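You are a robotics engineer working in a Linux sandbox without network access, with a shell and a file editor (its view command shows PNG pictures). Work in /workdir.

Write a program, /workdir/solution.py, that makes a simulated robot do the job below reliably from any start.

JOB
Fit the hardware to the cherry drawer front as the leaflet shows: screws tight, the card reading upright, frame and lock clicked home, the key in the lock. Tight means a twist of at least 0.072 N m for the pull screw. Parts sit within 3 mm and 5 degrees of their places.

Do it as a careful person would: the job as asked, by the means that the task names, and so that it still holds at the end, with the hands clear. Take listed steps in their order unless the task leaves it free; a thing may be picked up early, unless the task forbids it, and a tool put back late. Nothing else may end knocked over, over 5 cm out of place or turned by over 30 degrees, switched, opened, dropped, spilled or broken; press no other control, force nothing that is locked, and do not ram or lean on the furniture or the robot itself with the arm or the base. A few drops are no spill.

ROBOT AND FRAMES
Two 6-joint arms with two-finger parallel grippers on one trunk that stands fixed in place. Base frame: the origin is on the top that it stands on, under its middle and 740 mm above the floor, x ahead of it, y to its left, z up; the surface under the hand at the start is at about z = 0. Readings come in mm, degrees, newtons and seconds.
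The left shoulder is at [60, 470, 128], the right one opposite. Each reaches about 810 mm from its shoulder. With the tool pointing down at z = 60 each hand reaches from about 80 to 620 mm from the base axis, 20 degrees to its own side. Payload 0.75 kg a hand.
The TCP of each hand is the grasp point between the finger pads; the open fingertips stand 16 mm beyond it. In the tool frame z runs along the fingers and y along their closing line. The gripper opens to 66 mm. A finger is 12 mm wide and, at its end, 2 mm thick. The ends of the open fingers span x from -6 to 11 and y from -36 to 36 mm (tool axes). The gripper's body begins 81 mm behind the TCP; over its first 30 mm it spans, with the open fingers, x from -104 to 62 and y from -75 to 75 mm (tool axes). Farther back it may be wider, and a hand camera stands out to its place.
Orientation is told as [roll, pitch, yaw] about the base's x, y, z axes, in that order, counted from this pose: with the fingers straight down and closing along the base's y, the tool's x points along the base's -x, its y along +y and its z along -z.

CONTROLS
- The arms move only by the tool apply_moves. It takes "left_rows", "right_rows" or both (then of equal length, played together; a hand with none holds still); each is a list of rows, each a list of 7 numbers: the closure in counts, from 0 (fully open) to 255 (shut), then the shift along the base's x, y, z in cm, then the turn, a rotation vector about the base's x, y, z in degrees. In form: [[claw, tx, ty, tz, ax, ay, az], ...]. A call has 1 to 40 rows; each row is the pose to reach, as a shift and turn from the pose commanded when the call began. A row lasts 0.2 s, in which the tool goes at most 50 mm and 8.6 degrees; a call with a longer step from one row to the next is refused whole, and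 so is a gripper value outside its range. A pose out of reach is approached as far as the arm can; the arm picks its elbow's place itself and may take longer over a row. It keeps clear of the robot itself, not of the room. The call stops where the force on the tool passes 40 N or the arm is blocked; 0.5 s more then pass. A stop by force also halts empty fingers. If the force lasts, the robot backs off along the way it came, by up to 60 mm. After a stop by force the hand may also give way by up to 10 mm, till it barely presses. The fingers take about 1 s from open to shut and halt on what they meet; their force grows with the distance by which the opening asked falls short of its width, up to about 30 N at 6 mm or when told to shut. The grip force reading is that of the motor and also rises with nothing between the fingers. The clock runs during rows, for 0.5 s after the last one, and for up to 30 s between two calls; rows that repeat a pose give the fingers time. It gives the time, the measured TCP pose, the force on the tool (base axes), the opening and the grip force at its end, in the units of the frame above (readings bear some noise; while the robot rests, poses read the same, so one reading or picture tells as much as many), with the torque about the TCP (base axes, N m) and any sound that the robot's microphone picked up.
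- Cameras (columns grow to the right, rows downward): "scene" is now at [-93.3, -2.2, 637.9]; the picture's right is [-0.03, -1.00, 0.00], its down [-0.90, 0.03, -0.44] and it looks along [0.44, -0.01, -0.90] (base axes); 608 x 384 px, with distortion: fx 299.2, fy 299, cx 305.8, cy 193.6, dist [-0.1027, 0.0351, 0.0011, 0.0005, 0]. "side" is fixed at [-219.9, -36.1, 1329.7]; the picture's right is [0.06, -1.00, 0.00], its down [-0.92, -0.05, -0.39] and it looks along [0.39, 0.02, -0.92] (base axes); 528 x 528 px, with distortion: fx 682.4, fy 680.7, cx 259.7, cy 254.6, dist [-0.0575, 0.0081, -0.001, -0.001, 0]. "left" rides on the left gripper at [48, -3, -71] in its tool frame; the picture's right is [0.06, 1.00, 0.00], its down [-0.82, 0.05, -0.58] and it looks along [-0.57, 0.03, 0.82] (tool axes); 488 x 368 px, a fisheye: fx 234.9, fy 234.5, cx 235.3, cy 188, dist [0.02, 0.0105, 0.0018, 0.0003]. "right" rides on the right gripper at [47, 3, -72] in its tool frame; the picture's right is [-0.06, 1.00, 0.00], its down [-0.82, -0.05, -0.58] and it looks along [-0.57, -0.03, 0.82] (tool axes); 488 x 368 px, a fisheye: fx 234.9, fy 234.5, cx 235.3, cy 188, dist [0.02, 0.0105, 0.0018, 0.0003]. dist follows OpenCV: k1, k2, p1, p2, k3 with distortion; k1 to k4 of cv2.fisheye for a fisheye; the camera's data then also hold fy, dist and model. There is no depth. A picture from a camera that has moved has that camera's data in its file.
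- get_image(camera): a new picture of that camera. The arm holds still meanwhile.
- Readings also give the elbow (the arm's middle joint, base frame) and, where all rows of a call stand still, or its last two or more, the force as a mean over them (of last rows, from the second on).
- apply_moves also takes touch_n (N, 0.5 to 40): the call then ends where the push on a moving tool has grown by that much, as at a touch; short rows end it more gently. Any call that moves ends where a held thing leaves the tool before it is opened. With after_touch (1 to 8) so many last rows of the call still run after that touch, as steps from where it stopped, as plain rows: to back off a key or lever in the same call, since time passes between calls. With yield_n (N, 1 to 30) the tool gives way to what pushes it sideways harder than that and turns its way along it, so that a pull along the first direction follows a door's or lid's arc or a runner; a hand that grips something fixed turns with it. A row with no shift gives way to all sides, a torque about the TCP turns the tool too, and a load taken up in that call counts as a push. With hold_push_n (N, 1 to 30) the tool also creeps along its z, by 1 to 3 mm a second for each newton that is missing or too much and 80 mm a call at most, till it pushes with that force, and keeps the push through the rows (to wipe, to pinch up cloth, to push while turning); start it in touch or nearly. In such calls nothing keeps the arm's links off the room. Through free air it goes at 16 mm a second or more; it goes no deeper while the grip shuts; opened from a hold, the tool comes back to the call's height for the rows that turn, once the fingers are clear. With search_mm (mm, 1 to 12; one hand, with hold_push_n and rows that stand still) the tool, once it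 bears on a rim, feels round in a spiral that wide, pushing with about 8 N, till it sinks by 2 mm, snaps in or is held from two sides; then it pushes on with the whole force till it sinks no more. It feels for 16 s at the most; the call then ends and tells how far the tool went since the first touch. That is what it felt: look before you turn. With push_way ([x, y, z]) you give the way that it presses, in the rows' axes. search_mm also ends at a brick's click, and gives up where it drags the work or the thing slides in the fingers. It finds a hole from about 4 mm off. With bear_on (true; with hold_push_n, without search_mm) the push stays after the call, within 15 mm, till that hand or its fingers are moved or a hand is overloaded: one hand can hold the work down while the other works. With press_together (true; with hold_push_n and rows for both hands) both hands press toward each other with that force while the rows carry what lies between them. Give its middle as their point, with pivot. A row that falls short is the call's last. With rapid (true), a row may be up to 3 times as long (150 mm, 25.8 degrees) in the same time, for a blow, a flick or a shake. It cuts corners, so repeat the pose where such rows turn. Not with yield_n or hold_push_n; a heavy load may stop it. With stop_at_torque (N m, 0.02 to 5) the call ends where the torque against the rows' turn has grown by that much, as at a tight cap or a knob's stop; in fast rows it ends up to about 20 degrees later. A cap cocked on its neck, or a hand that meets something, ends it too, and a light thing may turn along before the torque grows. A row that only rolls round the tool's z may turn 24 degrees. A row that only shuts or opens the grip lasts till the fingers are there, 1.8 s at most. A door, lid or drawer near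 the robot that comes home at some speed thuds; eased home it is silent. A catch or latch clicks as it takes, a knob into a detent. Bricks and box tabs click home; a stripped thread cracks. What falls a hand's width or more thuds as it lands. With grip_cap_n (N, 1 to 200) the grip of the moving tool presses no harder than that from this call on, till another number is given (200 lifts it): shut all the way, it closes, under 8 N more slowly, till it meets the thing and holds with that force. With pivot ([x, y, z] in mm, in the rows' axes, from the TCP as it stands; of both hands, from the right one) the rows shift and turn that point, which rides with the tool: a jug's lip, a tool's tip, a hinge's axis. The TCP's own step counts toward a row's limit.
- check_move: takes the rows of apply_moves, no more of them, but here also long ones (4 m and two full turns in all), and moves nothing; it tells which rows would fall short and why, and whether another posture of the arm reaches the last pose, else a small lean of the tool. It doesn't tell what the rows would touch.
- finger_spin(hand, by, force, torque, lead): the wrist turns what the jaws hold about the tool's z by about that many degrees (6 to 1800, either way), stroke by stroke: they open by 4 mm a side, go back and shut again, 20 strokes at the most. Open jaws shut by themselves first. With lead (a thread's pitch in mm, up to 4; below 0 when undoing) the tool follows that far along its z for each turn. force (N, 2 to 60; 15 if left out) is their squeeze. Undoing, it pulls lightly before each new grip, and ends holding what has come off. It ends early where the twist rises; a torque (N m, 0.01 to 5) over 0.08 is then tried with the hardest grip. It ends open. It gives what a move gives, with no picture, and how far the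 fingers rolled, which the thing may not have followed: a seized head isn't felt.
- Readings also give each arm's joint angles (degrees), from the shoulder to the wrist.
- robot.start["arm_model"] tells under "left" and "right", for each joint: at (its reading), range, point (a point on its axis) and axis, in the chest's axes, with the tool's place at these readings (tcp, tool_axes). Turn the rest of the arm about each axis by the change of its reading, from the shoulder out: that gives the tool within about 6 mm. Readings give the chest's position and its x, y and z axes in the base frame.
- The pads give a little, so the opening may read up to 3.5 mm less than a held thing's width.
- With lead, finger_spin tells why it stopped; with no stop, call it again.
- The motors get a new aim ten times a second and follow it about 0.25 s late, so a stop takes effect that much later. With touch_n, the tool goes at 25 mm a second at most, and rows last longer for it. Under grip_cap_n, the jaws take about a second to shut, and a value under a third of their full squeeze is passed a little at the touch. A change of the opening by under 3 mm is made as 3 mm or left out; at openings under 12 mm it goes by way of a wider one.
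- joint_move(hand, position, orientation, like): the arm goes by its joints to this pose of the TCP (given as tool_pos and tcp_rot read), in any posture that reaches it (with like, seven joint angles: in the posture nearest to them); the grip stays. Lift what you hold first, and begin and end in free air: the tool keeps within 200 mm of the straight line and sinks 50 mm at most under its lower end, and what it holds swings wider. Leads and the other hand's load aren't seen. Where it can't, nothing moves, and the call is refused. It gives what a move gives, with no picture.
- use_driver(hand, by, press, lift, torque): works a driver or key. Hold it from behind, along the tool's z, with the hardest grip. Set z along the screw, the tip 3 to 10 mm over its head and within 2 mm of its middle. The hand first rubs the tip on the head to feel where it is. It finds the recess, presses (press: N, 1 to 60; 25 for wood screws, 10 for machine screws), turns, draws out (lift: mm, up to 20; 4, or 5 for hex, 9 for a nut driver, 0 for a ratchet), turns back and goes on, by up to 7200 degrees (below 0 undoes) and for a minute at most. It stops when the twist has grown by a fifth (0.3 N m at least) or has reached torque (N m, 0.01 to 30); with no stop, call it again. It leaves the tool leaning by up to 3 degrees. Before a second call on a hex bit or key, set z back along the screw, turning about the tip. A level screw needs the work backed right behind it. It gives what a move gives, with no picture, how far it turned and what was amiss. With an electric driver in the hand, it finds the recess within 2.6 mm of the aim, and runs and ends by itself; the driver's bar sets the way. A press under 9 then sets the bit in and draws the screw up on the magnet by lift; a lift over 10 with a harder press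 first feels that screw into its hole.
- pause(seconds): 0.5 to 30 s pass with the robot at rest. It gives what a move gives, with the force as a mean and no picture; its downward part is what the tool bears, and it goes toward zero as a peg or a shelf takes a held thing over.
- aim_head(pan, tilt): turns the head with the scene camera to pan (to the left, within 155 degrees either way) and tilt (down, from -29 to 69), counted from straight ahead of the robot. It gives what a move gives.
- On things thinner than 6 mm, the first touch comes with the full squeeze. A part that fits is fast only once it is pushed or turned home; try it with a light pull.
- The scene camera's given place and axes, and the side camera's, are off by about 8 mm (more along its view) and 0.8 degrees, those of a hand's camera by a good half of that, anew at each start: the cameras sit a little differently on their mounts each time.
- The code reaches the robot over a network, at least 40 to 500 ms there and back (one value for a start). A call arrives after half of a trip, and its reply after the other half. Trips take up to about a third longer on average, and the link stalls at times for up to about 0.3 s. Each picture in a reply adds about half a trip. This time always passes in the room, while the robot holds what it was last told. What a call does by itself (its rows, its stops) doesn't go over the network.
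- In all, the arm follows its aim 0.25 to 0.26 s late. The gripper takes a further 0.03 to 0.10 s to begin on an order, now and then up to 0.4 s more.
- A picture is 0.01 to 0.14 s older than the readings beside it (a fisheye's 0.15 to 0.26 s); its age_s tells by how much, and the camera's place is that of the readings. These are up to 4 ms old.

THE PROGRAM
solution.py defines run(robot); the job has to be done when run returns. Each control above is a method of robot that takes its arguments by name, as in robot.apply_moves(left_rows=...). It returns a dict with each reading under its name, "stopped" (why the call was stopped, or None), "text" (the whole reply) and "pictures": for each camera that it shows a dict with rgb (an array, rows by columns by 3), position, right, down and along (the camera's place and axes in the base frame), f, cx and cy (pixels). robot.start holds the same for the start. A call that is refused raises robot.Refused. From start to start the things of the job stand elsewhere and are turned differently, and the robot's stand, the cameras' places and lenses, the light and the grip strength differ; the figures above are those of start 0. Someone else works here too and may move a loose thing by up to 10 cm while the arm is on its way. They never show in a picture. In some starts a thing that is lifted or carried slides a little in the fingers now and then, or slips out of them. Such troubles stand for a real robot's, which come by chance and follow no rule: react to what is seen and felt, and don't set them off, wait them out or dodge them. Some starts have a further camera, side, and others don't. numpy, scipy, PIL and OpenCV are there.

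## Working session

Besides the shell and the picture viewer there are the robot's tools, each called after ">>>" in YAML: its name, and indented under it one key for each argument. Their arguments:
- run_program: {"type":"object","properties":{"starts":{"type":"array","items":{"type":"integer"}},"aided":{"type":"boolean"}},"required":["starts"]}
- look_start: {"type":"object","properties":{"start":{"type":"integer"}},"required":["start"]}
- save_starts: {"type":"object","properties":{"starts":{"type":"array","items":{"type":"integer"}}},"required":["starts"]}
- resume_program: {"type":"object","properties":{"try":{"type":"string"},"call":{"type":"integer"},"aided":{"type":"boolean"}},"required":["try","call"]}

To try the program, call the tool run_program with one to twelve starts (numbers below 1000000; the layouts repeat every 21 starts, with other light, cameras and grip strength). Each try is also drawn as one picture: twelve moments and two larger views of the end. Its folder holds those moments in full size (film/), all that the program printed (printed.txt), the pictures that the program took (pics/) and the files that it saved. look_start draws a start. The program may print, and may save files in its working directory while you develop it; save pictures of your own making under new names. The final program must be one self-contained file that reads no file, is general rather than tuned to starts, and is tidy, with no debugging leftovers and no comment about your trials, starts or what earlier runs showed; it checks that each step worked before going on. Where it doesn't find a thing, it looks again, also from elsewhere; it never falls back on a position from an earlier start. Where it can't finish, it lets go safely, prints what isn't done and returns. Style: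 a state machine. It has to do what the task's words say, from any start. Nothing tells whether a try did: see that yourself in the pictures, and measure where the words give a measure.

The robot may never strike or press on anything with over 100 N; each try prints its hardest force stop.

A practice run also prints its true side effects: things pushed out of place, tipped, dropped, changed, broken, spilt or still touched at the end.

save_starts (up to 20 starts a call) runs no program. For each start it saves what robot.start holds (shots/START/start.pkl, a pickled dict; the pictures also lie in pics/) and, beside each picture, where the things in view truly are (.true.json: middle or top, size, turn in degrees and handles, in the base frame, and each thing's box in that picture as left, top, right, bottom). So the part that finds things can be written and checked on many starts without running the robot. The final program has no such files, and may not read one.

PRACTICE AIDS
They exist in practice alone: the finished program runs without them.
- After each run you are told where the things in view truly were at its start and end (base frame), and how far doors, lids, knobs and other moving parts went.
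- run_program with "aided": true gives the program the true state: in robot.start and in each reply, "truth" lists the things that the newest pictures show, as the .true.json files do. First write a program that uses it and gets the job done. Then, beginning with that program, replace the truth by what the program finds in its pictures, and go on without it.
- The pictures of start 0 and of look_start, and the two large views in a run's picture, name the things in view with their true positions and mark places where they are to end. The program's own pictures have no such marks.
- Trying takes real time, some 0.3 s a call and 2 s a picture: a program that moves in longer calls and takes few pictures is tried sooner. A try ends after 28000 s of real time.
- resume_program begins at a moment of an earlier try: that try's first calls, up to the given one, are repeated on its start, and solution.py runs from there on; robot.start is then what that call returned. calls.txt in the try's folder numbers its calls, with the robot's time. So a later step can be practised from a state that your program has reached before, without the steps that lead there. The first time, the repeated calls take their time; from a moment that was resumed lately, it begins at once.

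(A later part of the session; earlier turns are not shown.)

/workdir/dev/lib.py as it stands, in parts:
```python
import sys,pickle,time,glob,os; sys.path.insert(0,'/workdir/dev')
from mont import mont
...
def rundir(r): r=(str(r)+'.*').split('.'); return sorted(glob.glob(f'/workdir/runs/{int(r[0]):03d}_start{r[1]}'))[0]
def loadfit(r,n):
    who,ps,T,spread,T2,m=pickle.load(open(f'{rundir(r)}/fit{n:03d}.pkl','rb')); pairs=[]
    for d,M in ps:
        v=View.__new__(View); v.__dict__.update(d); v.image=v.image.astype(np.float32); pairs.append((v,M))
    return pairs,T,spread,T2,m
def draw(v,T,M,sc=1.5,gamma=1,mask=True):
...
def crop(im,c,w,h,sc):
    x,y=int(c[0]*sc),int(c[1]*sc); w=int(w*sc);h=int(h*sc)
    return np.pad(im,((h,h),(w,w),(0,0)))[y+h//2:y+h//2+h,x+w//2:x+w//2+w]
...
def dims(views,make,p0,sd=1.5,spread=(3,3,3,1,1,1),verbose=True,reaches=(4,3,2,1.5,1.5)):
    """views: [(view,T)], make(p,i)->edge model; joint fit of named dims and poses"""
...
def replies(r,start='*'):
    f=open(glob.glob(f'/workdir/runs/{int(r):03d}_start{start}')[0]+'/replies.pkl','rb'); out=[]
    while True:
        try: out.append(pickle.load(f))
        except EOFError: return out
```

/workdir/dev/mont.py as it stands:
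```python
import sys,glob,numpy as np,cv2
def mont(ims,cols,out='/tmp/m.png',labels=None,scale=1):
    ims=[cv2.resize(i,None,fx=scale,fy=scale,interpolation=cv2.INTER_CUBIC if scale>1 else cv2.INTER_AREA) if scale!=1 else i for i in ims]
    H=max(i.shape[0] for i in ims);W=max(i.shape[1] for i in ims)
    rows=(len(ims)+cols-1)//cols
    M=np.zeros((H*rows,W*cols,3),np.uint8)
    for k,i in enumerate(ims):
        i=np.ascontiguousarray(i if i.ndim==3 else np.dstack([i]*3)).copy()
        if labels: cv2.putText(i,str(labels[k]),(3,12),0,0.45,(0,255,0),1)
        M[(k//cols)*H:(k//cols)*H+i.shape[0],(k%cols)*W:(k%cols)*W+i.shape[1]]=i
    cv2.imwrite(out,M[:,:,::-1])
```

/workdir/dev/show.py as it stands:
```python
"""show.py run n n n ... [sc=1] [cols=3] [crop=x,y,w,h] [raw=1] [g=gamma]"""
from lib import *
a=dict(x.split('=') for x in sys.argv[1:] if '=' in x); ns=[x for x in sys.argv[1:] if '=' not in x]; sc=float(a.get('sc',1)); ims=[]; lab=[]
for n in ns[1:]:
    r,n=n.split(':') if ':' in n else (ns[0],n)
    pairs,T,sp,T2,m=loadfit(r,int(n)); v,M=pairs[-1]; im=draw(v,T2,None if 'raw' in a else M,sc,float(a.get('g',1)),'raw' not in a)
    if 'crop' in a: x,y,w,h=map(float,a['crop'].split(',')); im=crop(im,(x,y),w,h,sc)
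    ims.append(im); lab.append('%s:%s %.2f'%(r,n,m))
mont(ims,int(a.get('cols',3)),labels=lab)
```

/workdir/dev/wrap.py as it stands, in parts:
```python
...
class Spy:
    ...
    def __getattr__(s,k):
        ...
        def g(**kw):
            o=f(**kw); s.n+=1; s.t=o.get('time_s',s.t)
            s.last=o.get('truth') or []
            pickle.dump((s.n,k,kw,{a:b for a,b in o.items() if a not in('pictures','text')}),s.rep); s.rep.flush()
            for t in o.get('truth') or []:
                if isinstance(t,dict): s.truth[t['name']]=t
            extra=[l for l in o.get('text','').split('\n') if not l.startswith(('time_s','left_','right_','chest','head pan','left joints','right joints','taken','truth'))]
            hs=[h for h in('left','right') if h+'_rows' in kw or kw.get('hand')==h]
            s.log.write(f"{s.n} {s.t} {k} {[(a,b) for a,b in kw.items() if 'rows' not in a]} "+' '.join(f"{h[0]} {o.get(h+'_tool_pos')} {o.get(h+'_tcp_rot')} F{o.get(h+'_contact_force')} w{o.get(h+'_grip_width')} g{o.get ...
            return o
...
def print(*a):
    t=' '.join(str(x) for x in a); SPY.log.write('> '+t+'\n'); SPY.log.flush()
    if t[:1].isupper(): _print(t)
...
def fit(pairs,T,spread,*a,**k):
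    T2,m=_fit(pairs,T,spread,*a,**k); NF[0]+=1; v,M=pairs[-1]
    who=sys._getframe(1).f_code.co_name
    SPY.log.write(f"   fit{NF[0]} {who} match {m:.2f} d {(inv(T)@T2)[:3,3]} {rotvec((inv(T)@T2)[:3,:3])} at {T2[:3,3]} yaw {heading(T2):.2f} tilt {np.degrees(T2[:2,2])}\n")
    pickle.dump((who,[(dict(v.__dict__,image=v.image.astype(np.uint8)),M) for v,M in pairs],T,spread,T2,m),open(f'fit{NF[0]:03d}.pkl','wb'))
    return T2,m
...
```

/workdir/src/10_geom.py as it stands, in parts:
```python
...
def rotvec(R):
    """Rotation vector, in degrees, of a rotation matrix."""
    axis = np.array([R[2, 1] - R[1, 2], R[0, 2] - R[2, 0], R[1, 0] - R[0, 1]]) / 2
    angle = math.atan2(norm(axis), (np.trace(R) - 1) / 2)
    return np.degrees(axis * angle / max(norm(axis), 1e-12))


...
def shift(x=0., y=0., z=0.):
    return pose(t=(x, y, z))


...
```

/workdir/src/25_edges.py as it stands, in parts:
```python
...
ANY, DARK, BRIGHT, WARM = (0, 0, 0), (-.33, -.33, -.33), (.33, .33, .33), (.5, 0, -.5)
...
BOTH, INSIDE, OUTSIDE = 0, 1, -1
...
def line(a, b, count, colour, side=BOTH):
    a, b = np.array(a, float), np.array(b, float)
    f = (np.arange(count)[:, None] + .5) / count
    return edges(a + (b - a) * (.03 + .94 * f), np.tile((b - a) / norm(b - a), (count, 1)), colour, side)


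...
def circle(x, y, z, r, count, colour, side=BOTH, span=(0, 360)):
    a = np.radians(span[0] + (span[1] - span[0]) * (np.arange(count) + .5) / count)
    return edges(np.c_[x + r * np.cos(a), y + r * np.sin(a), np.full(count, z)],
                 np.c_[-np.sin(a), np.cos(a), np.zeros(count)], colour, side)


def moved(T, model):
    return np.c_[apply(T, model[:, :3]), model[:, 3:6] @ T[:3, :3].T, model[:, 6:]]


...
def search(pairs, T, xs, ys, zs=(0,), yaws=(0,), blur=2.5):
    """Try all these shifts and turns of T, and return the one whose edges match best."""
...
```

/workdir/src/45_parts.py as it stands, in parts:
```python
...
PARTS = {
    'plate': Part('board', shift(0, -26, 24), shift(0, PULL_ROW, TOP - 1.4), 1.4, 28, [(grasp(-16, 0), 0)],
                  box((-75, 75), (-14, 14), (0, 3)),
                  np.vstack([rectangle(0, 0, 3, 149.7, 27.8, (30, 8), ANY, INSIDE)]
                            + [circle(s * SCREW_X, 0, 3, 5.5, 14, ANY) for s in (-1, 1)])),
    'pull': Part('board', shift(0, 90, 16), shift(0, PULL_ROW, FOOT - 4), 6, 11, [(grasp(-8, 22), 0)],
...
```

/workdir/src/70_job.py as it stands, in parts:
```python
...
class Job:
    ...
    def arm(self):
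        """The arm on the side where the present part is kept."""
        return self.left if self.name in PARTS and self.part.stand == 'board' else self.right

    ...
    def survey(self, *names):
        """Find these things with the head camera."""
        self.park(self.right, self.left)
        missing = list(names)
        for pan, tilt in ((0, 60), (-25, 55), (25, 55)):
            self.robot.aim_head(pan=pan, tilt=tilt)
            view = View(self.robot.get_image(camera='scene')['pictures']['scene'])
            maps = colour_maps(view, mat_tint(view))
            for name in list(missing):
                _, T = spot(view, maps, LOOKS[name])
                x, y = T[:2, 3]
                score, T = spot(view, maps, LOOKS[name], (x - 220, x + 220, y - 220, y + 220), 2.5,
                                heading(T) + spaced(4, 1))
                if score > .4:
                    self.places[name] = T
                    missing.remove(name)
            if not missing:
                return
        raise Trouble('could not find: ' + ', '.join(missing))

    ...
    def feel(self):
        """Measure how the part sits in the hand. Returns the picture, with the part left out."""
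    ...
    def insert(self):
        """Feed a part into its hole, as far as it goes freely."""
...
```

```bash
cd /workdir && cat > dev/slide.py <<'E'
"""slide.py run [start] : truth z of held things less TCP z"""
from lib import *
r=int(sys.argv[1])
for d in sorted(glob.glob(f"/workdir/runs/{r:03d}_start{sys.argv[2] if len(sys.argv)>2 else '*'}")):
    s=d.split('start')[1]; arm={}; seq={}
    for n,k,kw,o in replies(r,s):
        for h in('left','right'):
            if h+'_tool_pos' in o: arm[h]=(np.array(o[h+'_tool_pos']),o[h+'_grip_width'],o[h+'_grasp_force'])
        if k!='get_image' or kw['camera'] not in arm: continue
        p,w,g=arm[kw['camera']]
        if g<4: continue
        c=[t for t in o.get('truth') or [] if 'yaw' in t and not any(x in t['name'] for x in('front','board','block'))]
        if not c: continue
        t=min(c,key=lambda t:norm(np.array(t['centre'])-p+(0,0,15)))
        if norm(np.array(t['centre'])-p)<70: seq.setdefault(t['name'],[]).append(f"{n}:{t['centre'][2]-p[2]:.0f}/{t['tilt']}")
    for k,v in seq.items(): print(s,k,' '.join(v[:9]))
E
python3 dev/slide.py 53; python3 dev/slide.py 48
```

```text
0 pull backplate 42:-14/2 44:-14/3 46:-16/1 48:-16/0 52:-16/0 55:-16/0 57:-16/0 59:-15/0 63:-16/0
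0 drawer pull 101:-24/2 103:-23/3 105:-28/2 107:-28/2 111:-28/0 115:-28/0 117:-28/0 119:-28/1 121:-28/0
1 pull backplate 39:-14/2 41:-14/3 43:-12/1 45:-12/1 49:-13/0 51:-12/0
1 drawer pull 71:-23/1 73:-23/1 75:-22/1 77:-21/1 81:-22/1 83:-21/3 85:-21/2 87:-21/0
1 pull screw 108:-19/2 110:-19/3 112:-18/4 114:-19/3 118:-19/2 120:-19/1 122:-20/1 124:-20/1 126:-19/1
15 pull backplate 42:-12/1 44:-13/2 46:-9/4 48:-9/1 52:-9/1 56:-9/1 60:-9/1 62:-9/1
15 drawer pull 83:-22/3 85:-22/4 87:-18/0 89:-18/0 93:-18/2 97:-19/2 101:-18/2 103:-19/2 105:-18/0
15 pull screw 125:-22/6 127:-22/6 129:-22/13 131:-25/5 135:-25/1 137:-26/0 141:-26/0 144:-26/0 148:-25/0
15 electric cross screwdriver 232:-10/1 235:-16/4 237:-16/4
2 pull backplate 41:-15/2 43:-15/3 45:-15/1 47:-14/0 51:-14/0 55:-14/0 57:-15/0
2 drawer pull 80:-30/1 82:-30/2 84:-30/1 86:-30/1 90:-31/1 92:-30/1 94:-30/1 96:-30/0 99:-30/1
4 pull backplate 44:-15/1 46:-15/2 48:-14/0 50:-15/0 54:-15/0 56:-15/1
4 drawer pull 77:-23/1 79:-23/2 81:-24/1 83:-23/2 87:-24/1 91:-23/1 93:-24/1 97:-23/1 99:-24/1
4 pull screw 122:-19/2 124:-19/2 126:-16/5 128:-18/2 131:-18/1 135:-17/1 139:-18/1 143:-18/1 145:-18/1
9 pull backplate 43:-14/2 45:-14/2 47:-14/1 49:-14/0 52:-14/0 54:-14/0 56:-14/0 57:-14/0 59:-14/1
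9 drawer pull 87:-23/2 89:-23/2 91:-29/4 93:-28/4 97:-28/1 99:-28/1 101:-28/1 103:-28/1 105:-28/0
0 pull backplate 38:-14/0 42:-15/3 44:-16/2 46:-17/1 49:-16/0 53:-17/0 55:-16/0 57:-16/0 262:-26/0
0 drawer pull 75:-22/0 79:-22/3 81:-24/1 83:-24/1 87:-24/0 89:-24/0 93:-24/0 97:-25/0 100:-24/0
0 pull screw 124:-20/4 128:-20/4 130:-19/4 132:-20/4 136:-19/4 140:-19/3 142:-19/3 144:-20/3 146:-20/4
0 label card 219:-26/0
0 card frame 284:-17/0 288:-17/3
1 pull backplate 38:-14/0 42:-14/2 44:-13/2 46:-13/0 50:-13/0 52:-13/0 54:-13/0
1 drawer pull 70:-23/0 74:-22/2 76:-22/1 78:-21/1 82:-22/1 86:-22/1 90:-22/1 92:-21/1 96:-22/0
1 pull screw 121:-18/1 125:-18/2 127:-17/6 129:-18/3 133:-18/3 135:-18/3 139:-18/3 141:-18/3 143:-18/1
1 label card 196:-14/0 200:-14/2 202:-12/1 204:-12/0 207:-13/0 209:-13/1 213:-13/1 215:-13/0 217:-12/0
1 card frame 236:-17/0 240:-17/2 242:-16/3 244:-17/0 248:-17/0 251:-17/0 255:-16/0 259:-17/0 261:-17/1
1 lock ring 296:-14/0 300:-13/2 302:-14/0 304:-13/1 308:-14/0 310:-14/1 347:-19/0 349:-18/0
1 drawer lock 327:-19/0 331:-18/2 333:-18/1 335:-18/0 339:-19/0 341:-19/0 343:-18/0 345:-19/1
2 pull backplate 39:-14/0 43:-17/5 45:-16/1 47:-17/3 50:-15/1 52:-15/1 56:-16/1 60:-15/1 62:-15/0
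2 drawer pull 83:-22/0 87:-22/1 89:-24/0 91:-22/1 95:-22/0 99:-22/0 102:-22/0 105:-22/1 107:-22/0
2 pull screw 139:-21/1 143:-21/1 145:-20/1 147:-20/1 151:-20/2 155:-20/2 159:-20/2 163:-21/2 165:-20/2
2 label card 240:-18/0 244:-62/0
2 card frame 303:-17/0 307:-17/3 309:-18/2 311:-18/1 315:-17/0 319:-17/1 321:-17/1 323:-18/0 325:-17/0
2 lock ring 355:-16/0 359:-16/2 361:-16/0 363:-15/0 367:-16/0 371:-16/1 375:-15/0 377:-15/0 379:-15/1
2 drawer lock 396:-20/1 400:-20/2 402:-20/1 404:-20/1 408:-21/1 412:-21/1 414:-20/1 416:-20/1 418:-20/1
3 pull backplate 40:-13/0 44:-14/2 46:-14/1 48:-14/1 52:-15/0 56:-15/0 58:-15/0 62:-14/0 66:-14/0
3 drawer pull 90:-22/1 94:-22/2 96:-24/1 98:-23/0 102:-23/1 106:-23/1 108:-23/0 110:-23/0
3 pull screw 129:-19/1 133:-19/2 135:-18/4 137:-18/1 141:-18/1 143:-18/1 145:-18/1 147:-18/2 149:-18/2
3 label card 217:-14/0 221:-14/2
```

```bash
cd /workdir && cat > /tmp/a.py <<'E'
import sys; sys.path.insert(0,'/workdir/dev')
from lib import *
def sh(r,s,name,a,b,h='left'):
    print('--',r,s,name)
    for n,k,kw,o in replies(r,s):
        if h+'_tool_pos' in o: p=np.array(o[h+'_tool_pos']); w=o[h+'_grip_width']; g=o[h+'_grasp_force']; rot=o[h+'_tcp_rot']
        if a<=n<=b:
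            c=[t for t in o.get('truth') or [] if t['name']==name]
            if c:
                t=min(c,key=lambda t:norm(np.array(t['centre'])-p))
                print(n,k[:5],p,rot,w,g,np.array(t['centre'])-p,t['yaw'],t['tilt'],t['foot_top_z'])
sh(53,2,'drawer pull',75,87)
sh(53,9,'drawer pull',83,94)
sh(53,0,'drawer pull',97,108)
sh(53,15,'pull screw',120,136,'right')
E
python3 /tmp/a.py
```

```text
-- 53 2 drawer pull
75 apply [463.6 257.7  54.7] [-0.8, -0.4, -96.7] 29.2 0.0 [  0.4  -3.7 -23.7] -97.0 0 [10.0, 52.0]
76 get_i [463.6 257.7  54.7] [-0.8, -0.4, -96.7] 29.2 0.0 [  0.4  -3.7 -23.7] -97.0 0 [10.0, 52.0]
77 apply [463.6 257.8  54.7] [-0.8, -0.4, -96.7] 10.3 33.3 [  0.4  -3.8 -23.7] -96.0 0 [10.0, 52.0]
78 apply [464.1 257.1  60.6] [-1.2, -0.3, -96.7] 10.3 32.8 [ -0.1  -3.1 -29.6] -96.0 0 [10.0, 52.0]
79 apply [465.7 256.3  73.1] [-2.0, 0.0, -96.7] 10.3 33.2 [ -0.7  -3.3 -30.1] -96.0 1 [22.0, 65.0]
80 get_i [465.7 256.3  73.1] [-2.0, 0.0, -96.7] 10.3 33.2 [ -0.7  -3.3 -30.1] -96.0 1 [22.0, 65.0]
81 apply [466.  256.7 112.5] [-2.6, 0.3, -96.8] 10.3 32.5 [ -1.   -3.7 -29.5] -96.0 2 [61.0, 104.0]
82 get_i [466.  256.7 112.5] [-2.6, 0.3, -96.8] 10.3 32.5 [ -1.   -3.7 -29.5] -96.0 2 [61.0, 104.0]
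83 apply [274.4 -56.3 131.2] [0.3, 2.0, 11.4] 10.3 33.1 [  1.6  -2.7 -30.2] 12.0 1 [80.0, 123.0]
84 get_i [274.4 -56.3 131.2] [0.3, 2.0, 11.4] 10.3 33.1 [  1.6  -2.7 -30.2] 12.0 1 [80.0, 123.0]
85 apply [270.6 -56.1  77. ] [0.8, 2.2, 11.4] 10.3 32.9 [  2.4  -1.9 -30. ] 12.0 1 [25.0, 69.0]
86 get_i [270.6 -56.1  77. ] [0.8, 2.2, 11.4] 10.3 32.9 [  2.4  -1.9 -30. ] 12.0 1 [25.0, 69.0]
87 apply [270.9 -56.3  70. ] [1.5, 0.3, 11.1] 10.3 32.6 [  3.1  -1.7 -30. ] 12.0 1 [19.0, 62.0]
-- 53 9 drawer pull
83 get_i [516.9 351.6  54. ] [-0.4, 0.3, -84.4] 29.2 0.1 [  0.1  -5.6 -23. ] -87.0 0 [10.0, 52.0]
84 apply [517.  351.2  53.9] [-0.4, 0.2, -84.5] 10.2 32.9 [  0.   -5.2 -22.9] -86.0 0 [10.0, 52.0]
85 apply [516.8 351.4  59.6] [-1.0, 0.4, -84.5] 10.2 32.6 [  0.2  -5.4 -22.6] -86.0 0 [15.0, 58.0]
86 apply [517.2 350.8  71. ] [-2.1, 0.8, -84.5] 10.2 33.1 [ -1.2  -4.8 -23. ] -86.0 2 [26.0, 70.0]
87 get_i [517.2 350.8  71. ] [-2.1, 0.8, -84.5] 10.2 33.1 [ -1.2  -4.8 -23. ] -86.0 2 [26.0, 70.0]
88 apply [516.7 350.6 112.3] [-2.8, 1.2, -84.7] 10.2 32.8 [ -0.7  -5.6 -23.3] -87.0 2 [67.0, 111.0]
89 get_i [516.7 350.6 112.3] [-2.8, 1.2, -84.7] 10.2 32.8 [ -1.7  -5.6 -23.3] -87.0 2 [67.0, 111.0]
90 apply [267.2 -24.7 117.9] [1.1, 1.2, 0.3] 10.2 32.3 [  0.8  -3.3 -28.9] -1.0 4 [63.0, 115.0]
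91 get_i [267.2 -24.7 117.9] [1.1, 1.2, 0.3] 10.2 32.3 [  0.8  -3.3 -28.9] -1.0 4 [63.0, 115.0]
92 apply [266.3 -23.8  80.2] [1.0, 0.4, 0.8] 10.2 33.7 [  0.7  -3.2 -28.2] -1.0 4 [27.0, 77.0]
93 get_i [266.3 -23.8  80.2] [1.0, 0.4, 0.8] 10.2 33.7 [  0.7  -3.2 -28.2] -1.0 4 [27.0, 77.0]
94 apply [267.3 -24.8  65.6] [1.6, 0.6, 0.6] 10.2 33.3 [  1.7  -3.2 -27.6] -1.0 1 [16.0, 59.0]
-- 53 0 drawer pull
97 get_i [503.9 296.7  54.6] [1.4, 0.9, -86.0] 29.2 0.2 [ -0.9  -3.7 -23.6] -88.0 0 [10.0, 52.0]
98 apply [503.7 296.6  54.3] [1.4, 0.8, -86.0] 10.4 30.3 [  0.3  -3.6 -23.3] -88.0 1 [10.0, 52.0]
99 apply [504.4 296.3  61.5] [0.9, 1.1, -86.0] 10.4 30.1 [ -0.4  -3.3 -23.5] -88.0 1 [17.0, 59.0]
100 apply [505.7 295.4  76.5] [0.0, 1.5, -86.0] 10.4 30.1 [ -0.7  -3.4 -23.5] -88.0 2 [31.0, 75.0]
101 get_i [505.7 295.4  76.5] [0.0, 1.5, -86.0] 10.4 30.1 [ -0.7  -3.4 -23.5] -88.0 2 [31.0, 75.0]
102 apply [505.7 295.2 112.3] [-0.8, 1.9, -85.8] 10.4 29.8 [ -0.7  -3.2 -23.3] -88.0 3 [67.0, 111.0]
103 get_i [505.7 295.2 112.3] [-0.8, 1.9, -85.8] 10.4 29.8 [ -0.7  -3.2 -23.3] -88.0 3 [67.0, 111.0]
104 apply [246.9 -33.2 120.7] [1.2, -0.1, -3.6] 10.4 29.5 [  3.1   1.2 -27.7] -6.0 2 [70.0, 116.0]
105 get_i [246.9 -33.2 120.7] [1.2, -0.1, -3.6] 10.4 29.5 [  3.1   1.2 -27.7] -6.0 2 [70.0, 116.0]
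106 apply [250.  -34.7  78.5] [1.9, -1.3, -2.6] 10.4 29.9 [  3.    1.7 -27.5] -5.0 2 [29.0, 73.0]
107 get_i [250.  -34.7  78.5] [1.9, -1.3, -2.6] 10.4 29.9 [  3.    1.7 -27.5] -5.0 2 [29.0, 73.0]
108 apply [247.5 -35.1  70.5] [-0.3, -1.7, -3.4] 10.4 30.2 [  3.5   0.1 -27.5] -6.0 0 [22.0, 64.0]
-- 53 15 pull screw
120 apply [ 230.4 -265.3   55. ] [4.2, -8.3, 43.5] 27.0 0.2 [  4.6   0.3 -23. ] -101.0 0 [21.0, 43.0]
121 get_i [ 230.4 -265.3   55. ] [4.2, -8.3, 43.5] 27.0 0.2 [  4.6   0.3 -23. ] -101.0 0 [21.0, 43.0]
122 apply [ 230.4 -265.8   54.8] [4.2, -8.2, 43.5] 7.8 33.5 [  3.6   0.8 -22.8] -101.0 7 [21.0, 44.0]
123 apply [ 231.1 -264.5   61.6] [4.3, -7.1, 43.6] 7.7 32.6 [  3.9   0.5 -22.6] -102.0 6 [27.0, 50.0]
124 apply [ 232.2 -265.2   71.5] [4.2, -6.4, 43.5] 7.9 33.5 [  3.8   0.2 -22.5] -102.0 6 [37.0, 60.0]
125 get_i [ 232.2 -265.2   71.5] [4.2, -6.4, 43.5] 7.9 33.5 [  3.8   0.2 -22.5] -102.0 6 [37.0, 60.0]
126 apply [ 231.7 -265.6  102.4] [4.2, -5.9, 43.5] 7.9 32.8 [  4.3  -0.4 -22.4] -102.0 6 [68.0, 91.0]
127 get_i [ 231.7 -265.6  102.4] [4.2, -5.9, 43.5] 7.9 32.8 [  4.3  -0.4 -22.4] -102.0 6 [68.0, 91.0]
128 apply [212.9 -50.9 107.6] [1.8, -16.0, 2.0] 7.9 32.7 [  6.1   7.9 -21.6] -144.0 13 [74.0, 98.0]
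129 get_i [212.9 -50.9 107.6] [1.8, -16.0, 2.0] 7.9 32.7 [  6.1   7.9 -21.6] -144.0 13 [74.0, 98.0]
130 apply [202.2 -45.5  75. ] [1.6, -5.4, -5.0] 7.9 33.3 [  2.8   5.5 -25. ] -151.0 5 [39.0, 62.0]
131 get_i [202.2 -45.5  75. ] [1.6, -5.4, -5.0] 7.9 33.3 [  2.8   5.5 -25. ] -151.0 5 [39.0, 62.0]
132 apply [211.3 -45.8  62.5] [5.9, -3.2, -5.8] 7.9 32.7 [  1.7   5.8 -25.5] -151.0 1 [26.0, 48.0]
133 apply [209.3 -45.7  64. ] [5.5, -3.2, -5.6] 7.8 32.9 [  1.7   5.7 -25. ] -151.0 1 [27.0, 50.0]
134 apply [210.7 -46.1  64.3] [5.6, -3.2, -5.7] 7.8 33.0 [  1.3   6.1 -25.3] -151.0 1 [28.0, 50.0]
135 get_i [210.7 -46.1  64.3] [5.6, -3.2, -5.7] 7.8 33.0 [  1.3   6.1 -25.3] -151.0 1 [28.0, 50.0]
136 apply [213.5 -45.2  64.8] [6.1, -3.3, -5.8] 7.8 32.7 [  1.5   6.2 -25.8] -151.0 0 [28.0, 50.0]
```

```bash
cd /workdir
cat >> dev/lib.py <<'E'

def fitlist(r):
    """[(fit number, caller, call number, state, part)]"""
    import re
    out=[]; n=0; st=pt=''
    for l in open(rundir(r)+'/log.txt'):
        m=re.match(r'(\d+) ',l)
        if m: n=int(m[1])
        m=re.match(r'=== (\S+) (.*) after',l)
        if m: st,pt=m[1],m[2]
        m=re.match(r'   fit(\d+) (\S+)',l)
        if m: out.append((int(m[1]),m[2],n,st,pt))
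    return out
def truths(r):
    a,b=str(r).split('.'); return {n:o.get('truth') or [] for n,k,kw,o in replies(a,b)}
E
cat > /tmp/a.py <<'E'
import sys; sys.path.insert(0,'/workdir/dev')
from lib import *
part=PARTS['pull']
for r in ('53.0','53.1','53.2','53.4','53.9','53.15'):
    L=fitlist(r); tr=truths(r); out=[]
    for i,(f,who,n,st,pt) in enumerate(L):
        if pt=='pull' and who=='feel' and len(out)<7:
            pairs,T,sp,T2,m=loadfit(r,f)
            if not out: T0=inv(pairs[0][0].T)@T
            T=pairs[0][0].T@T0
            Ts=search(pairs,T,(0,),(0,),np.arange(-10,2.),blur=1.2)
            T3,m3=fit(pairs,Ts,(.5,1.5,3,.7,1.5,2))
            s='%.1f>%.1f m%.2f>%.2f p%.1f'%((inv(T)@Ts)[2,3],(inv(T)@T3)[2,3],m,m3,rotvec((inv(T)@T3)[:3,:3])[1])
            if L[i+1][1]=='locate':
                F=loadfit(r,L[i+1][0])[3]; t=[t for t in tr[n] if t['name']=='drawer pull'][0]
                s+=' err %.1f'%((inv(F@part.home)@T3)[2,3]-(t['centre'][2]-37))
            out.append(s)
    print(r,' | '.join(out))
E
python3 /tmp/a.py; python3 dev/show.py 53.2 35 37 39 53.1:33 53.1:35 53.1:37 sc=2.5 crop=240,130,200,260 cols=3
```

```text
53.0 0.0>0.1 m0.90>0.90 p-0.2 | -1.0>-0.0 m0.91>0.91 p-0.2 | -4.0>-1.7 m0.73>0.85 p1.9 err 1.0 | -4.0>-2.2 m0.69>0.82 p1.7 err 0.1 | -6.0>-1.1 m0.76>0.87 p2.0 err 1.7 | -5.0>-1.3 m0.77>0.87 p2.1 err 1.7 | -4.0>-0.9 m0.82>0.86 p1.7 err 1.6
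53.1 1.0>0.6 m0.90>0.92 p-0.8 | 0.0>-0.1 m0.96>0.96 p-0.3 | -0.0>-0.5 m0.87>0.87 p-0.4 err -0.4 | 1.0>3.4 m0.88>0.94 p3.0 err 3.3 | 1.0>3.5 m0.82>0.87 p2.9 err 4.1 | -6.0>-0.8 m0.71>0.79 p4.7 err -0.9 | 1.0>4.0 m0.67>0.83 p1.6 err 3.6
53.2 -5.0>-5.0 m0.47>0.84 p-0.5 | -5.0>-5.6 m0.56>0.88 p-0.3 | -6.0>-6.6 m0.67>0.88 p-1.2 err -2.4 | -9.0>-4.8 m0.61>0.77 p0.6 err 1.0 | -6.0>-1.1 m0.70>0.76 p1.8 err 5.3 | -6.0>-1.1 m0.76>0.84 p2.4 err 4.7 | -5.0>-1.0 m0.75>0.84 p2.4 err 4.7
53.4 -1.0>1.1 m0.73>0.77 p-1.8 | -1.0>-0.3 m0.80>0.76 p-0.7 | -5.0>1.2 m0.69>0.78 p1.3 err 1.9 | -5.0>0.4 m0.86>0.83 p1.2 err 0.4 | -5.0>3.1 m0.77>0.81 p3.9 err 3.6 | -5.0>1.1 m0.70>0.70 p1.6 err 1.5 | -5.0>0.8 m0.80>0.75 p1.7 err 1.3
53.9 -1.0>-0.1 m0.82>0.81 p-0.3 | 0.0>0.1 m0.84>0.82 p-0.5 | -10.0>-6.9 m0.54>0.77 p2.4 err -0.8 | -9.0>-6.4 m0.70>0.76 p1.6 err -0.9 | -6.0>-1.6 m0.71>0.81 p3.6 err 3.6 | -6.0>-1.8 m0.74>0.86 p3.7 err 3.2 | -6.0>-1.8 m0.74>0.85 p3.8 err 3.3
53.15 -0.0>1.3 m0.81>0.90 p-0.5 | 0.0>0.4 m0.84>0.84 p-0.2 | -3.0>1.7 m0.81>0.76 p1.6 err 1.0 | -3.0>-0.3 m0.78>0.75 p1.9 err -0.9 | -3.0>2.0 m0.82>0.86 p3.3 err 1.1 | -1.0>3.6 m0.83>0.85 p1.9 err 3.2 | -1.0>4.0 m0.82>0.84 p1.6 err 3.5
```

View /tmp/m.png

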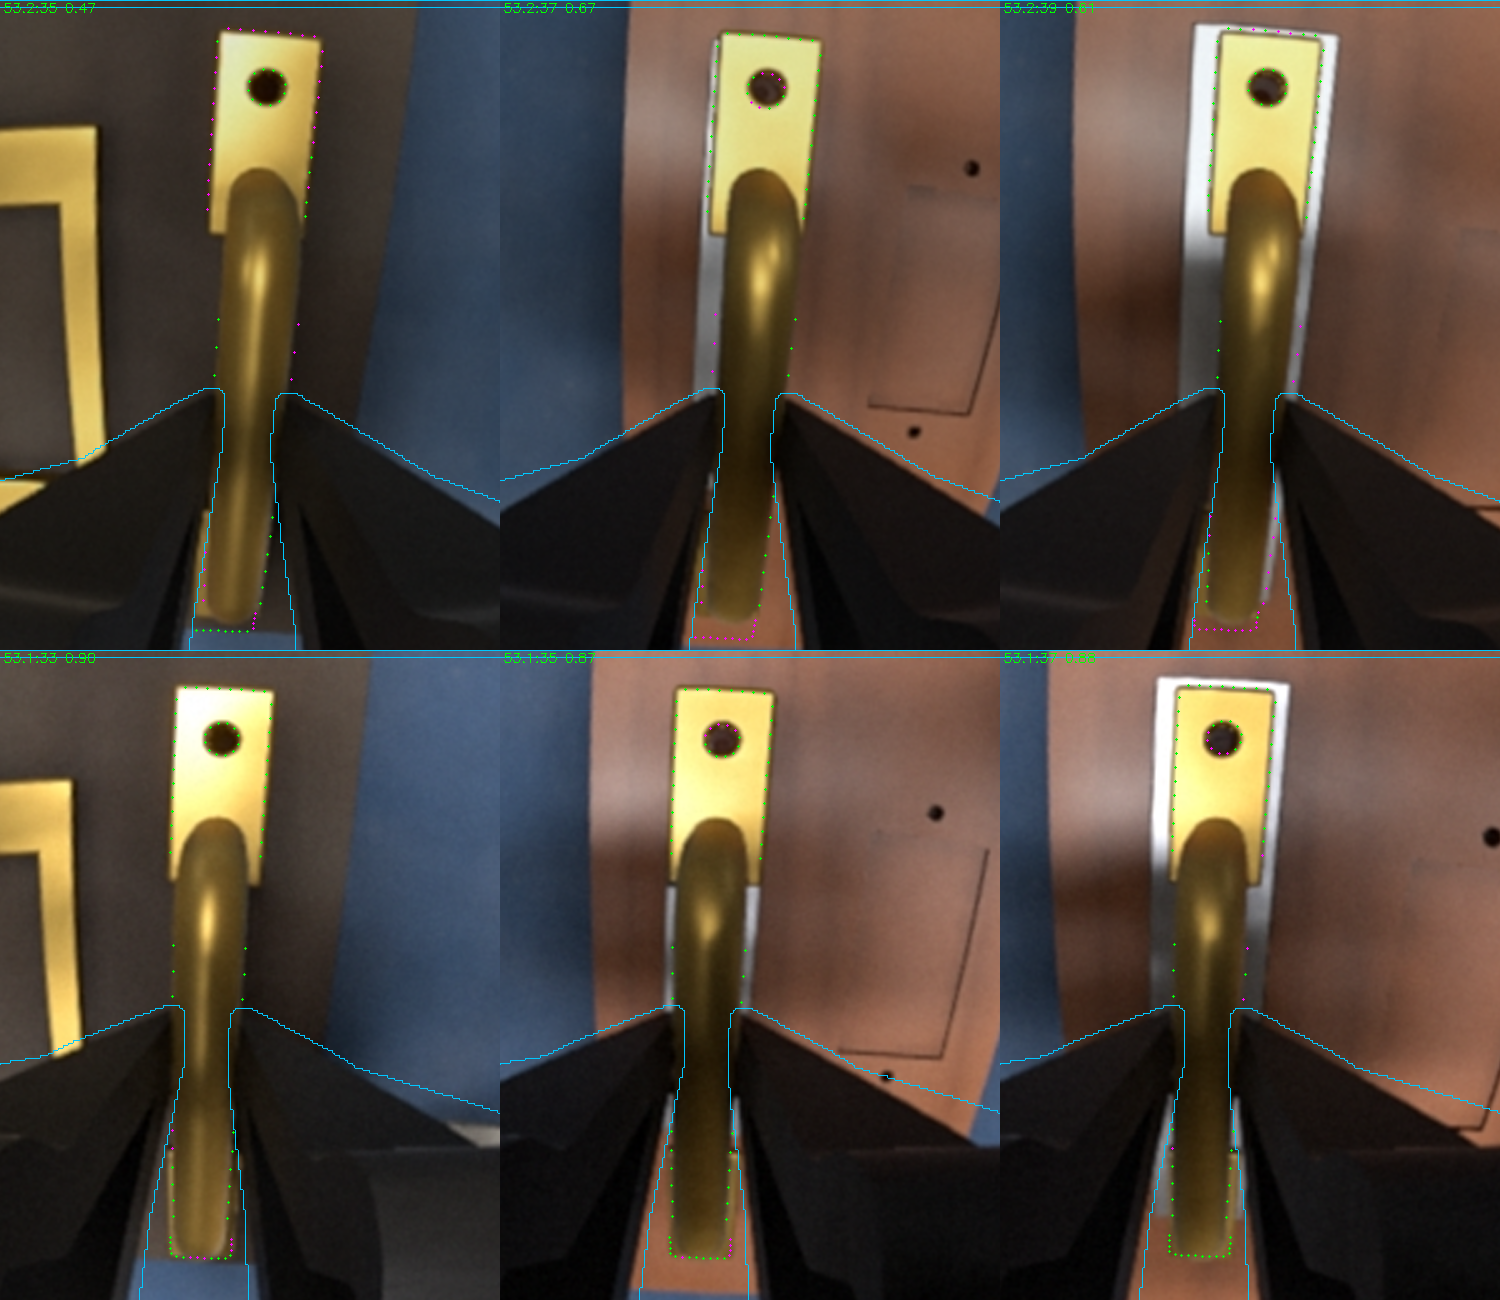

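```bash
cd /workdir && cat > /tmp/a.py <<'E'
import sys; sys.path.insert(0,'/workdir/dev')
from lib import *
part=PARTS['pull']
YEL=(0,.8,-.8)
def make(p,i=0,c=YEL):
    e,w,inn,r,b=p['e'],p['w'],p['inn'],p['r'],p['b']
    return np.vstack([circle(-60, 0, 4, r, 12, tuple(-np.array(c)))]
       + [line((s * e, -s * w, 4), (s * e, s * w, 4), 8, c, INSIDE) for s in (-1,)]
       + [line(*((a, s * w, 4), (b_, s * w, 4))[::-s], count, c, INSIDE) for s in (-1, 1) for a, b_, count in ((-e, -inn-1, 14),)]
       + [line((-inn, a, 4), (-inn, b_, 4), 2, c) for a,b_ in ((-8.2,-7),(7,8.2))]
       + [line((s * 32, s * b, 30.5), (-s * 32, s * b, 30.5), 20, c) for s in (-1, 1)])
p0=dict(e=69.4,w=8.4,inn=32,r=3.05,b=5.5)
views=[]
for r in ('53.0','53.1','53.2','53.4','53.9','53.15'):
    L=fitlist(r)
    fs=[f for f,who,n,st,pt in L if pt=='pull' and who=='find_on_stand']
    for f in fs[-2:]:
        pairs,T,sp,T2,m=loadfit(r,f); views.append((pairs[0][0],T))
p,_=dims(views,make,p0,spread=(.5,.5,.05,.05,.05,.5))
M=make(p)
for r in ('53.0','53.1','53.2','53.4','53.9','53.15'):
    L=fitlist(r); tr=truths(r); out=[]
    for i,(f,who,n,st,pt) in enumerate(L):
        if pt=='pull' and who=='feel' and len(out)<7:
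            pairs,T,sp,T2,m=loadfit(r,f); pairs=[(pairs[0][0],M)]
            if not out: T0=inv(pairs[0][0].T)@T
            T=pairs[0][0].T@T0
            Ts=search(pairs,T,(0,),(0,),np.arange(-10,2.),blur=1.2)
            T3,m3=fit(pairs,Ts,(.5,1.5,3,.7,.7,2))
            s='%.1f>%.1f m%.2f p%.1f'%((inv(T)@Ts)[2,3],(inv(T)@T3)[2,3],m3,rotvec((inv(T)@T3)[:3,:3])[1])
            if L[i+1][1]=='locate':
                F=loadfit(r,L[i+1][0])[3]; t=[t for t in tr[n] if t['name']=='drawer pull'][0]
                s+=' E%.1f'%((inv(F@part.home)@T3)[2,3]-(t['centre'][2]-37))
            out.append(s)
    print(r,' | '.join(out))
E
python3 /tmp/a.py
```

```text
{'e': '69.91±0.05', 'w': '8.63±0.01', 'inn': '32.71±0.04', 'r': '2.90±0.02', 'b': '5.27±0.01'} med 0.2
53.0 -3.0>-0.4 m0.87 p0.2 | 0.0>0.0 m0.84 p-0.0 | -4.0>-3.3 m0.79 p0.3 E-0.6 | -3.0>-3.0 m0.77 p-0.0 E-0.7 | -3.0>-3.1 m0.77 p-0.1 E-0.2 | -3.0>-3.3 m0.78 p-0.0 E-0.3 | -3.0>-3.2 m0.77 p-0.0 E-0.7
53.1 1.0>0.5 m0.78 p-0.0 | 1.0>0.4 m0.77 p-0.4 | -4.0>-1.6 m0.74 p0.2 E-1.5 | -4.0>-2.1 m0.75 p-0.1 E-2.2 | -4.0>-2.2 m0.73 p-0.1 E-1.6 | -9.0>-4.5 m0.71 p0.1 E-4.6 | -7.0>-3.4 m0.73 p0.0 E-3.7
53.2 -8.0>-5.8 m0.82 p-0.1 | -6.0>-5.9 m0.87 p-0.1 | -8.0>-7.1 m0.71 p0.0 E-2.8 | -8.0>-7.6 m0.85 p0.0 E-1.9 | -8.0>-7.6 m0.78 p-0.0 E-1.2 | -8.0>-7.1 m0.79 p0.1 E-1.4 | -8.0>-7.0 m0.82 p0.0 E-1.2
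53.4 0.0>-0.4 m0.74 p-0.1 | -0.0>-0.5 m0.70 p-0.0 | -6.0>-1.8 m0.63 p0.2 E-1.1 | -6.0>-2.2 m0.73 p0.2 E-2.2 | 0.0>-0.7 m0.70 p-0.1 E-0.2 | 0.0>-0.7 m0.69 p-0.0 E-0.4 | 0.0>-0.8 m0.67 p-0.1 E-0.3
53.9 0.0>-0.2 m0.74 p0.1 | -1.0>-0.1 m0.76 p0.1 | -7.0>-4.6 m0.50 p0.0 E1.5 | -6.0>-5.1 m0.73 p0.2 E0.4 | -6.0>-6.4 m0.82 p-0.2 E-1.2 | -6.0>-6.2 m0.78 p-0.2 E-1.2 | -6.0>-6.3 m0.81 p-0.2 E-1.2
53.15 -5.0>-0.3 m0.70 p0.3 | -5.0>-0.6 m0.72 p0.3 | -6.0>-1.8 m0.59 p0.2 E-2.5 | -6.0>-2.2 m0.75 p0.3 E-2.8 | -6.0>-2.4 m0.80 p-0.1 E-3.3 | -6.0>-2.7 m0.74 p0.0 E-3.1 | -6.0>-2.7 m0.77 p-0.0 E-3.2
```

```bash
cd /workdir && cat > /tmp/a.py <<'E'
import sys; sys.path.insert(0,'/workdir/dev')
from lib import *
NAMES={'plate':('pull backplate',20.5-1.4),'pull':('drawer pull',37),'near screw':('pull screw',24),'far screw':('pull screw',24)}
for nm in ('plate','near screw','far screw'):
  part=PARTS[nm]; M=part.edges if part.shank is None else part.shank
  for r in ('53.0','53.1','53.2','53.4','53.9','53.15'):
    L=fitlist(r); tr=truths(r); out=[]
    for i,(f,who,n,st,pt) in enumerate(L):
        if pt==nm and who=='feel' and len(out)<7:
            pairs,T,sp,T2,m=loadfit(r,f); v=pairs[0][0]
            if not out: T0=inv(v.T)@T
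            T=v.T@T0
            P=shift(0,0,19.5) if 'screw' in nm else shift(-16,0,1.5)
            pairs=[(v,moved(inv(P),M))]
            Ts=T@P#search(pairs,T@P,(0,),(0,),np.arange(-7,2.),blur=1.2)
            T3,m3=fit(pairs,Ts,(.4,1.5,3,4,4,.01) if 'screw' in nm else (.4,1.5,3,.7,.7,2)); d=inv(T@P)@T3; T3=T3@inv(P)
            s='x%.1f z%.1f m%.2f p%.1f'%(d[0,3],d[2,3],m3,rotvec(d[:3,:3])[1])
            if L[i+1][1]=='locate':
                F=loadfit(r,L[i+1][0])[3]; t=[t for t in tr[n] if t['name']==NAMES[nm][0]]
                if t:
                    t=min(t,key=lambda t:norm(t['centre']-T3[:3,3]))
                    s+=' E%.1f/%.1f'%tuple((inv(F@part.home)@X)[2,3]-(t['centre'][2]-NAMES[nm][1]) for X in(T3,T2))
            out.append(s)
    if out: print(nm[:4],r,' | '.join(out))
E
python3 /tmp/a.py
```

```text
plat 53.0 x-0.1 z-0.3 m1.00 p-0.1 | x-0.1 z-0.3 m1.00 p-0.1 | x-0.0 z-0.5 m0.99 p-0.3 E-0.8/-0.4 | x-0.0 z-0.5 m0.99 p-0.2 E-0.3/0.0 | x-0.1 z-0.4 m0.99 p-0.2 E-0.8/-0.5 | x-0.0 z-0.5 m0.99 p-0.2 E-0.9/-0.6 | x-0.1 z-0.4 m0.99 p-0.2 E-0.4/-0.2
plat 53.1 x-0.2 z-0.1 m1.00 p-0.1 | x-0.2 z-0.1 m0.98 p-0.1 | x-0.1 z-0.3 m0.99 p-0.2 E-0.4/-0.2 | x-0.1 z-0.3 m0.97 p-0.2 E-1.2/-1.0 | x-0.1 z-0.3 m1.00 p-0.2 E-0.8/-0.7 | x-0.1 z-0.3 m0.98 p-0.2 E-0.9/-0.7
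plat 53.2 x-0.2 z-0.0 m1.00 p-0.1 | x-0.2 z-0.1 m0.95 p-0.2 | x-0.1 z-0.2 m0.97 p-0.2 E0.0/0.1 | x-0.1 z-0.2 m0.99 p-0.2 E-1.1/-1.1 | x-0.1 z-0.1 m0.99 p-0.2 E-0.8/-0.8 | x-0.1 z-0.2 m0.99 p-0.2 E-1.0/-1.0 | x-0.1 z-0.2 m0.99 p-0.2 E-0.8/-0.7
plat 53.4 x-0.1 z-0.2 m0.99 p-0.4 | x-0.0 z-0.5 m0.92 p-0.4 | x0.1 z-0.4 m0.94 p-0.4 E-0.9/-0.6 | x0.1 z-0.3 m0.98 p-0.3 E-0.5/-0.3 | x0.1 z-0.3 m0.99 p-0.3 E-0.5/-0.4 | x0.1 z-0.3 m1.00 p-0.4 E-0.2/0.0
plat 53.9 x-0.0 z-0.4 m1.00 p-0.4 | x0.0 z-0.5 m0.99 p-0.5 | x0.2 z-0.7 m0.92 p-0.5 E-1.2/-0.7 | x0.2 z-0.5 m0.97 p-0.4 E-0.4/-0.0 | x0.2 z-0.5 m0.98 p-0.4 E-1.0/-0.7 | x0.2 z-0.5 m0.97 p-0.4 E-0.7/-0.4 | x0.2 z-0.5 m0.98 p-0.4 E-0.8/-0.5
plat 53.15 x0.5 z0.9 m1.00 p-0.6 | x0.4 z0.8 m0.97 p-0.6 | x0.5 z0.6 m0.99 p-0.7 E-0.8/-1.4 | x0.6 z0.9 m1.00 p-0.6 E-0.6/-1.3 | x0.6 z0.8 m0.97 p-0.6 E-0.5/-1.2 | x0.6 z0.8 m0.98 p-0.6 E-0.3/-1.0 | x0.6 z0.8 m0.96 p-0.6 E-0.5/-1.2
near 53.1 x0.1 z0.1 m0.86 p-2.0 | x0.1 z0.2 m0.50 p-2.2 | x-0.1 z0.4 m0.45 p0.8 E-0.7/-1.0 | x0.1 z0.1 m0.97 p-0.0 E-0.6/-0.8 | x0.0 z0.2 m1.00 p-1.6 E-0.6/-0.8 | x-0.0 z0.4 m0.97 p-1.5 E-0.1/-0.5 | x0.0 z0.3 m0.95 p-1.3 E-0.1/-0.4
near 53.4 x-0.0 z-0.0 m0.90 p-1.9 | x-0.1 z-0.2 m0.95 p0.5 | x0.0 z1.1 m0.58 p-5.5 E0.0/-1.1 | x-0.0 z0.6 m0.71 p-1.5 E-0.7/-1.3 | x-0.1 z0.2 m0.91 p-2.1 E-0.5/-0.7 | x-0.1 z0.3 m0.98 p-1.7 E-1.3/-1.6 | x-0.1 z0.2 m0.95 p-1.6 E-0.7/-0.8
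near 53.15 x-0.1 z0.8 m0.80 p0.1 | x0.0 z1.2 m0.84 p0.7 | x0.0 z0.8 m0.43 p-1.4 E0.1/-0.6 | x0.0 z0.8 m0.95 p-3.4 E0.2/-0.6 | x-0.1 z0.9 m0.92 p-3.0 E0.2/-0.9 | x-0.1 z1.0 m0.92 p-2.5 E0.4/-0.6 | x0.0 z0.9 m0.86 p-2.6 E0.1/-0.8
far  53.1 x0.1 z-0.1 m0.81 p-2.3 | x0.1 z0.1 m0.52 p-4.4 | x0.0 z0.9 m0.58 p-0.5 E0.3/-0.6 | x0.0 z0.1 m0.89 p-1.2 E-0.3/-0.4 | x0.0 z0.1 m0.89 p-1.6 E0.1/-0.0 | x0.1 z0.1 m0.83 p-3.8 E-0.1/-0.3 | x-0.0 z0.1 m0.28 p0.4 E0.0/-0.1
far  53.4 x-0.0 z0.4 m0.98 p-0.3 | x-0.1 z0.4 m0.58 p1.9 | x-0.0 z0.7 m0.72 p3.0 E0.1/-0.6 | x0.0 z0.5 m0.91 p0.9 E-0.7/-1.2 | x0.0 z0.5 m0.81 p-0.7 E0.4/-0.1 | x0.0 z0.5 m0.88 p-0.4 E-0.4/-0.9 | x0.0 z0.5 m0.84 p-1.5 E-0.2/-0.8
far  53.15 x-0.0 z0.6 m0.84 p0.7 | x0.0 z0.7 m0.48 p-6.6 | x0.1 z1.3 m0.76 p-7.8 E1.3/-0.1 | x-0.1 z0.8 m0.95 p2.2 E0.0/-0.8 | x-0.0 z0.9 m0.93 p-0.5 E0.4/-0.5 | x-0.0 z0.9 m0.89 p-0.8 E0.3/-0.6 | x-0.0 z0.9 m0.91 p-0.1 E0.8/-0.1
```

```bash
cd /workdir && cat > /tmp/a.py <<'E'
import sys; sys.path.insert(0,'/workdir/dev')
from lib import *
part=PARTS['pull']
R=('53.0','53.1','53.2','53.4','53.9','53.15')
def run(c,cb):
  def make(p,i=0):
    e,w,inn,r,b,far=p['e'],p['w'],p['inn'],p['r'],p['b'],p['far']
    return np.vstack([circle(-60, 0, 4, r, 12, DARK)]
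       + [line((s * e, -s * w, 4), (s * e, s * w, 4), 8, c, INSIDE) for s in (-1,)]
       + [line(*((a, s * w, 4), (b_, s * w, 4))[::-s], count, c, INSIDE) for s in (-1, 1) for a, b_, count in ((-e, -inn-1, 12),)]
       + [line((far, -2.5, 30), (far, 2.5, 30), 8, cb)]
       + [line((s * 32, s * b, 30.5), (-s * 32, s * b, 30.5), 16, cb) for s in (-1, 1)])
  p0=dict(e=69.4,w=8.4,inn=32,r=3.05,b=5.5,far=43)
  views=[]
  for r in R:
    L=fitlist(r)
    fs=[f for f,who,n,st,pt in L if pt=='pull' and who=='find_on_stand']
    for f in fs[-1:]:
        pairs,T,sp,T2,m=loadfit(r,f); views.append((pairs[0][0],T))
  p,Ts=dims(views,make,p0,sd=4,spread=(.5,.5,.05,.05,.05,.5),reaches=(6,4,3,2,1.5))
  M=make(p); P=shift(-8,0,30.5); ims=[]
  for r in R:
    L=fitlist(r); tr=truths(r); out=[]
    for i,(f,who,n,st,pt) in enumerate(L):
        if pt=='pull' and who=='feel' and len(out)<7:
            pairs,T,sp,T2,m=loadfit(r,f); v=pairs[0][0]; pairs=[(v,moved(inv(P),M))]
            if not out: T0=inv(v.T)@T
            T=v.T@T0@P
            T3,m3=fit(pairs,T,(.4,1.5,3,.7,1,2),(8,5,3,2,1.5)); d=inv(T)@T3; T3=T3@inv(P)
            s='z%.1f m%.2f p%.1f'%(d[2,3],m3,rotvec(d[:3,:3])[1])
            if L[i+1][1]=='locate':
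                F=loadfit(r,L[i+1][0])[3]; t=[t for t in tr[n] if t['name']=='drawer pull'][0]
                s+=' E%.1f'%((inv(F@part.home)@T3)[2,3]-(t['centre'][2]-37))
            out.append(s)
            if len(out)==5: ims.append(crop(draw(v,T3,M,2.5),(240,130),110,260,2.5))
    print(r,' | '.join(out))
  mont(ims,6)
run((.1,.8,-.7),(0,.8,-.8))
E
python3 /tmp/a.py
```

```text
{'e': '69.39±0.05', 'w': '8.51±0.01', 'inn': '55.39±27.23', 'r': '3.36±0.02', 'b': '5.28±0.02', 'far': '41.57±0.08'} med 0.13
53.0 z0.9 m0.86 p-0.2 | z0.9 m0.84 p-0.2 | z-3.8 m0.74 p0.8 E-1.2 | z-3.3 m0.77 p0.3 E-1.0 | z-1.9 m0.84 p-0.3 E1.0 | z-2.1 m0.84 p-0.3 E0.9 | z-2.5 m0.86 p-0.2 E0.0
53.1 z0.3 m0.90 p-0.2 | z-0.2 m0.89 p-0.2 | z-1.4 m0.72 p-0.2 E-1.2 | z-1.3 m0.86 p-1.0 E-1.2 | z-1.7 m0.81 p-0.8 E-1.0 | z-0.7 m0.78 p-2.6 E-0.4 | z-0.4 m0.81 p-1.9 E-0.4
53.2 z-4.4 m0.94 p-0.3 | z-5.8 m0.93 p0.2 | z-0.3 m0.51 p-1.1 E4.1 | z-6.6 m0.86 p-0.7 E-0.7 | z-6.5 m0.90 p-0.4 E-0.1 | z-6.2 m0.88 p0.0 E-0.5 | z-6.4 m0.89 p0.1 E-0.7
53.4 z-0.1 m0.78 p-0.1 | z-0.2 m0.77 p-0.3 | z3.0 m0.55 p-1.1 E3.9 | z-0.7 m0.78 p-0.8 E-0.5 | z-0.6 m0.84 p0.1 E-0.1 | z-0.8 m0.84 p0.2 E-0.4 | z-0.9 m0.86 p0.2 E-0.4
53.9 z0.3 m0.91 p0.1 | z0.0 m0.88 p0.0 | z-4.8 m0.55 p2.0 E1.0 | z-6.1 m0.76 p2.1 E-0.9 | z-6.0 m0.89 p-0.0 E-0.8 | z-6.0 m0.91 p0.0 E-0.9 | z-6.0 m0.88 p-0.0 E-0.9
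53.15 z0.2 m0.92 p0.2 | z0.2 m0.87 p0.1 | z-0.2 m0.68 p-0.4 E-0.9 | z-0.5 m0.85 p-0.6 E-0.9 | z-0.3 m0.89 p-1.8 E-1.0 | z-0.2 m0.89 p-1.8 E-0.3 | z-0.6 m0.83 p-1.7 E-0.9
```

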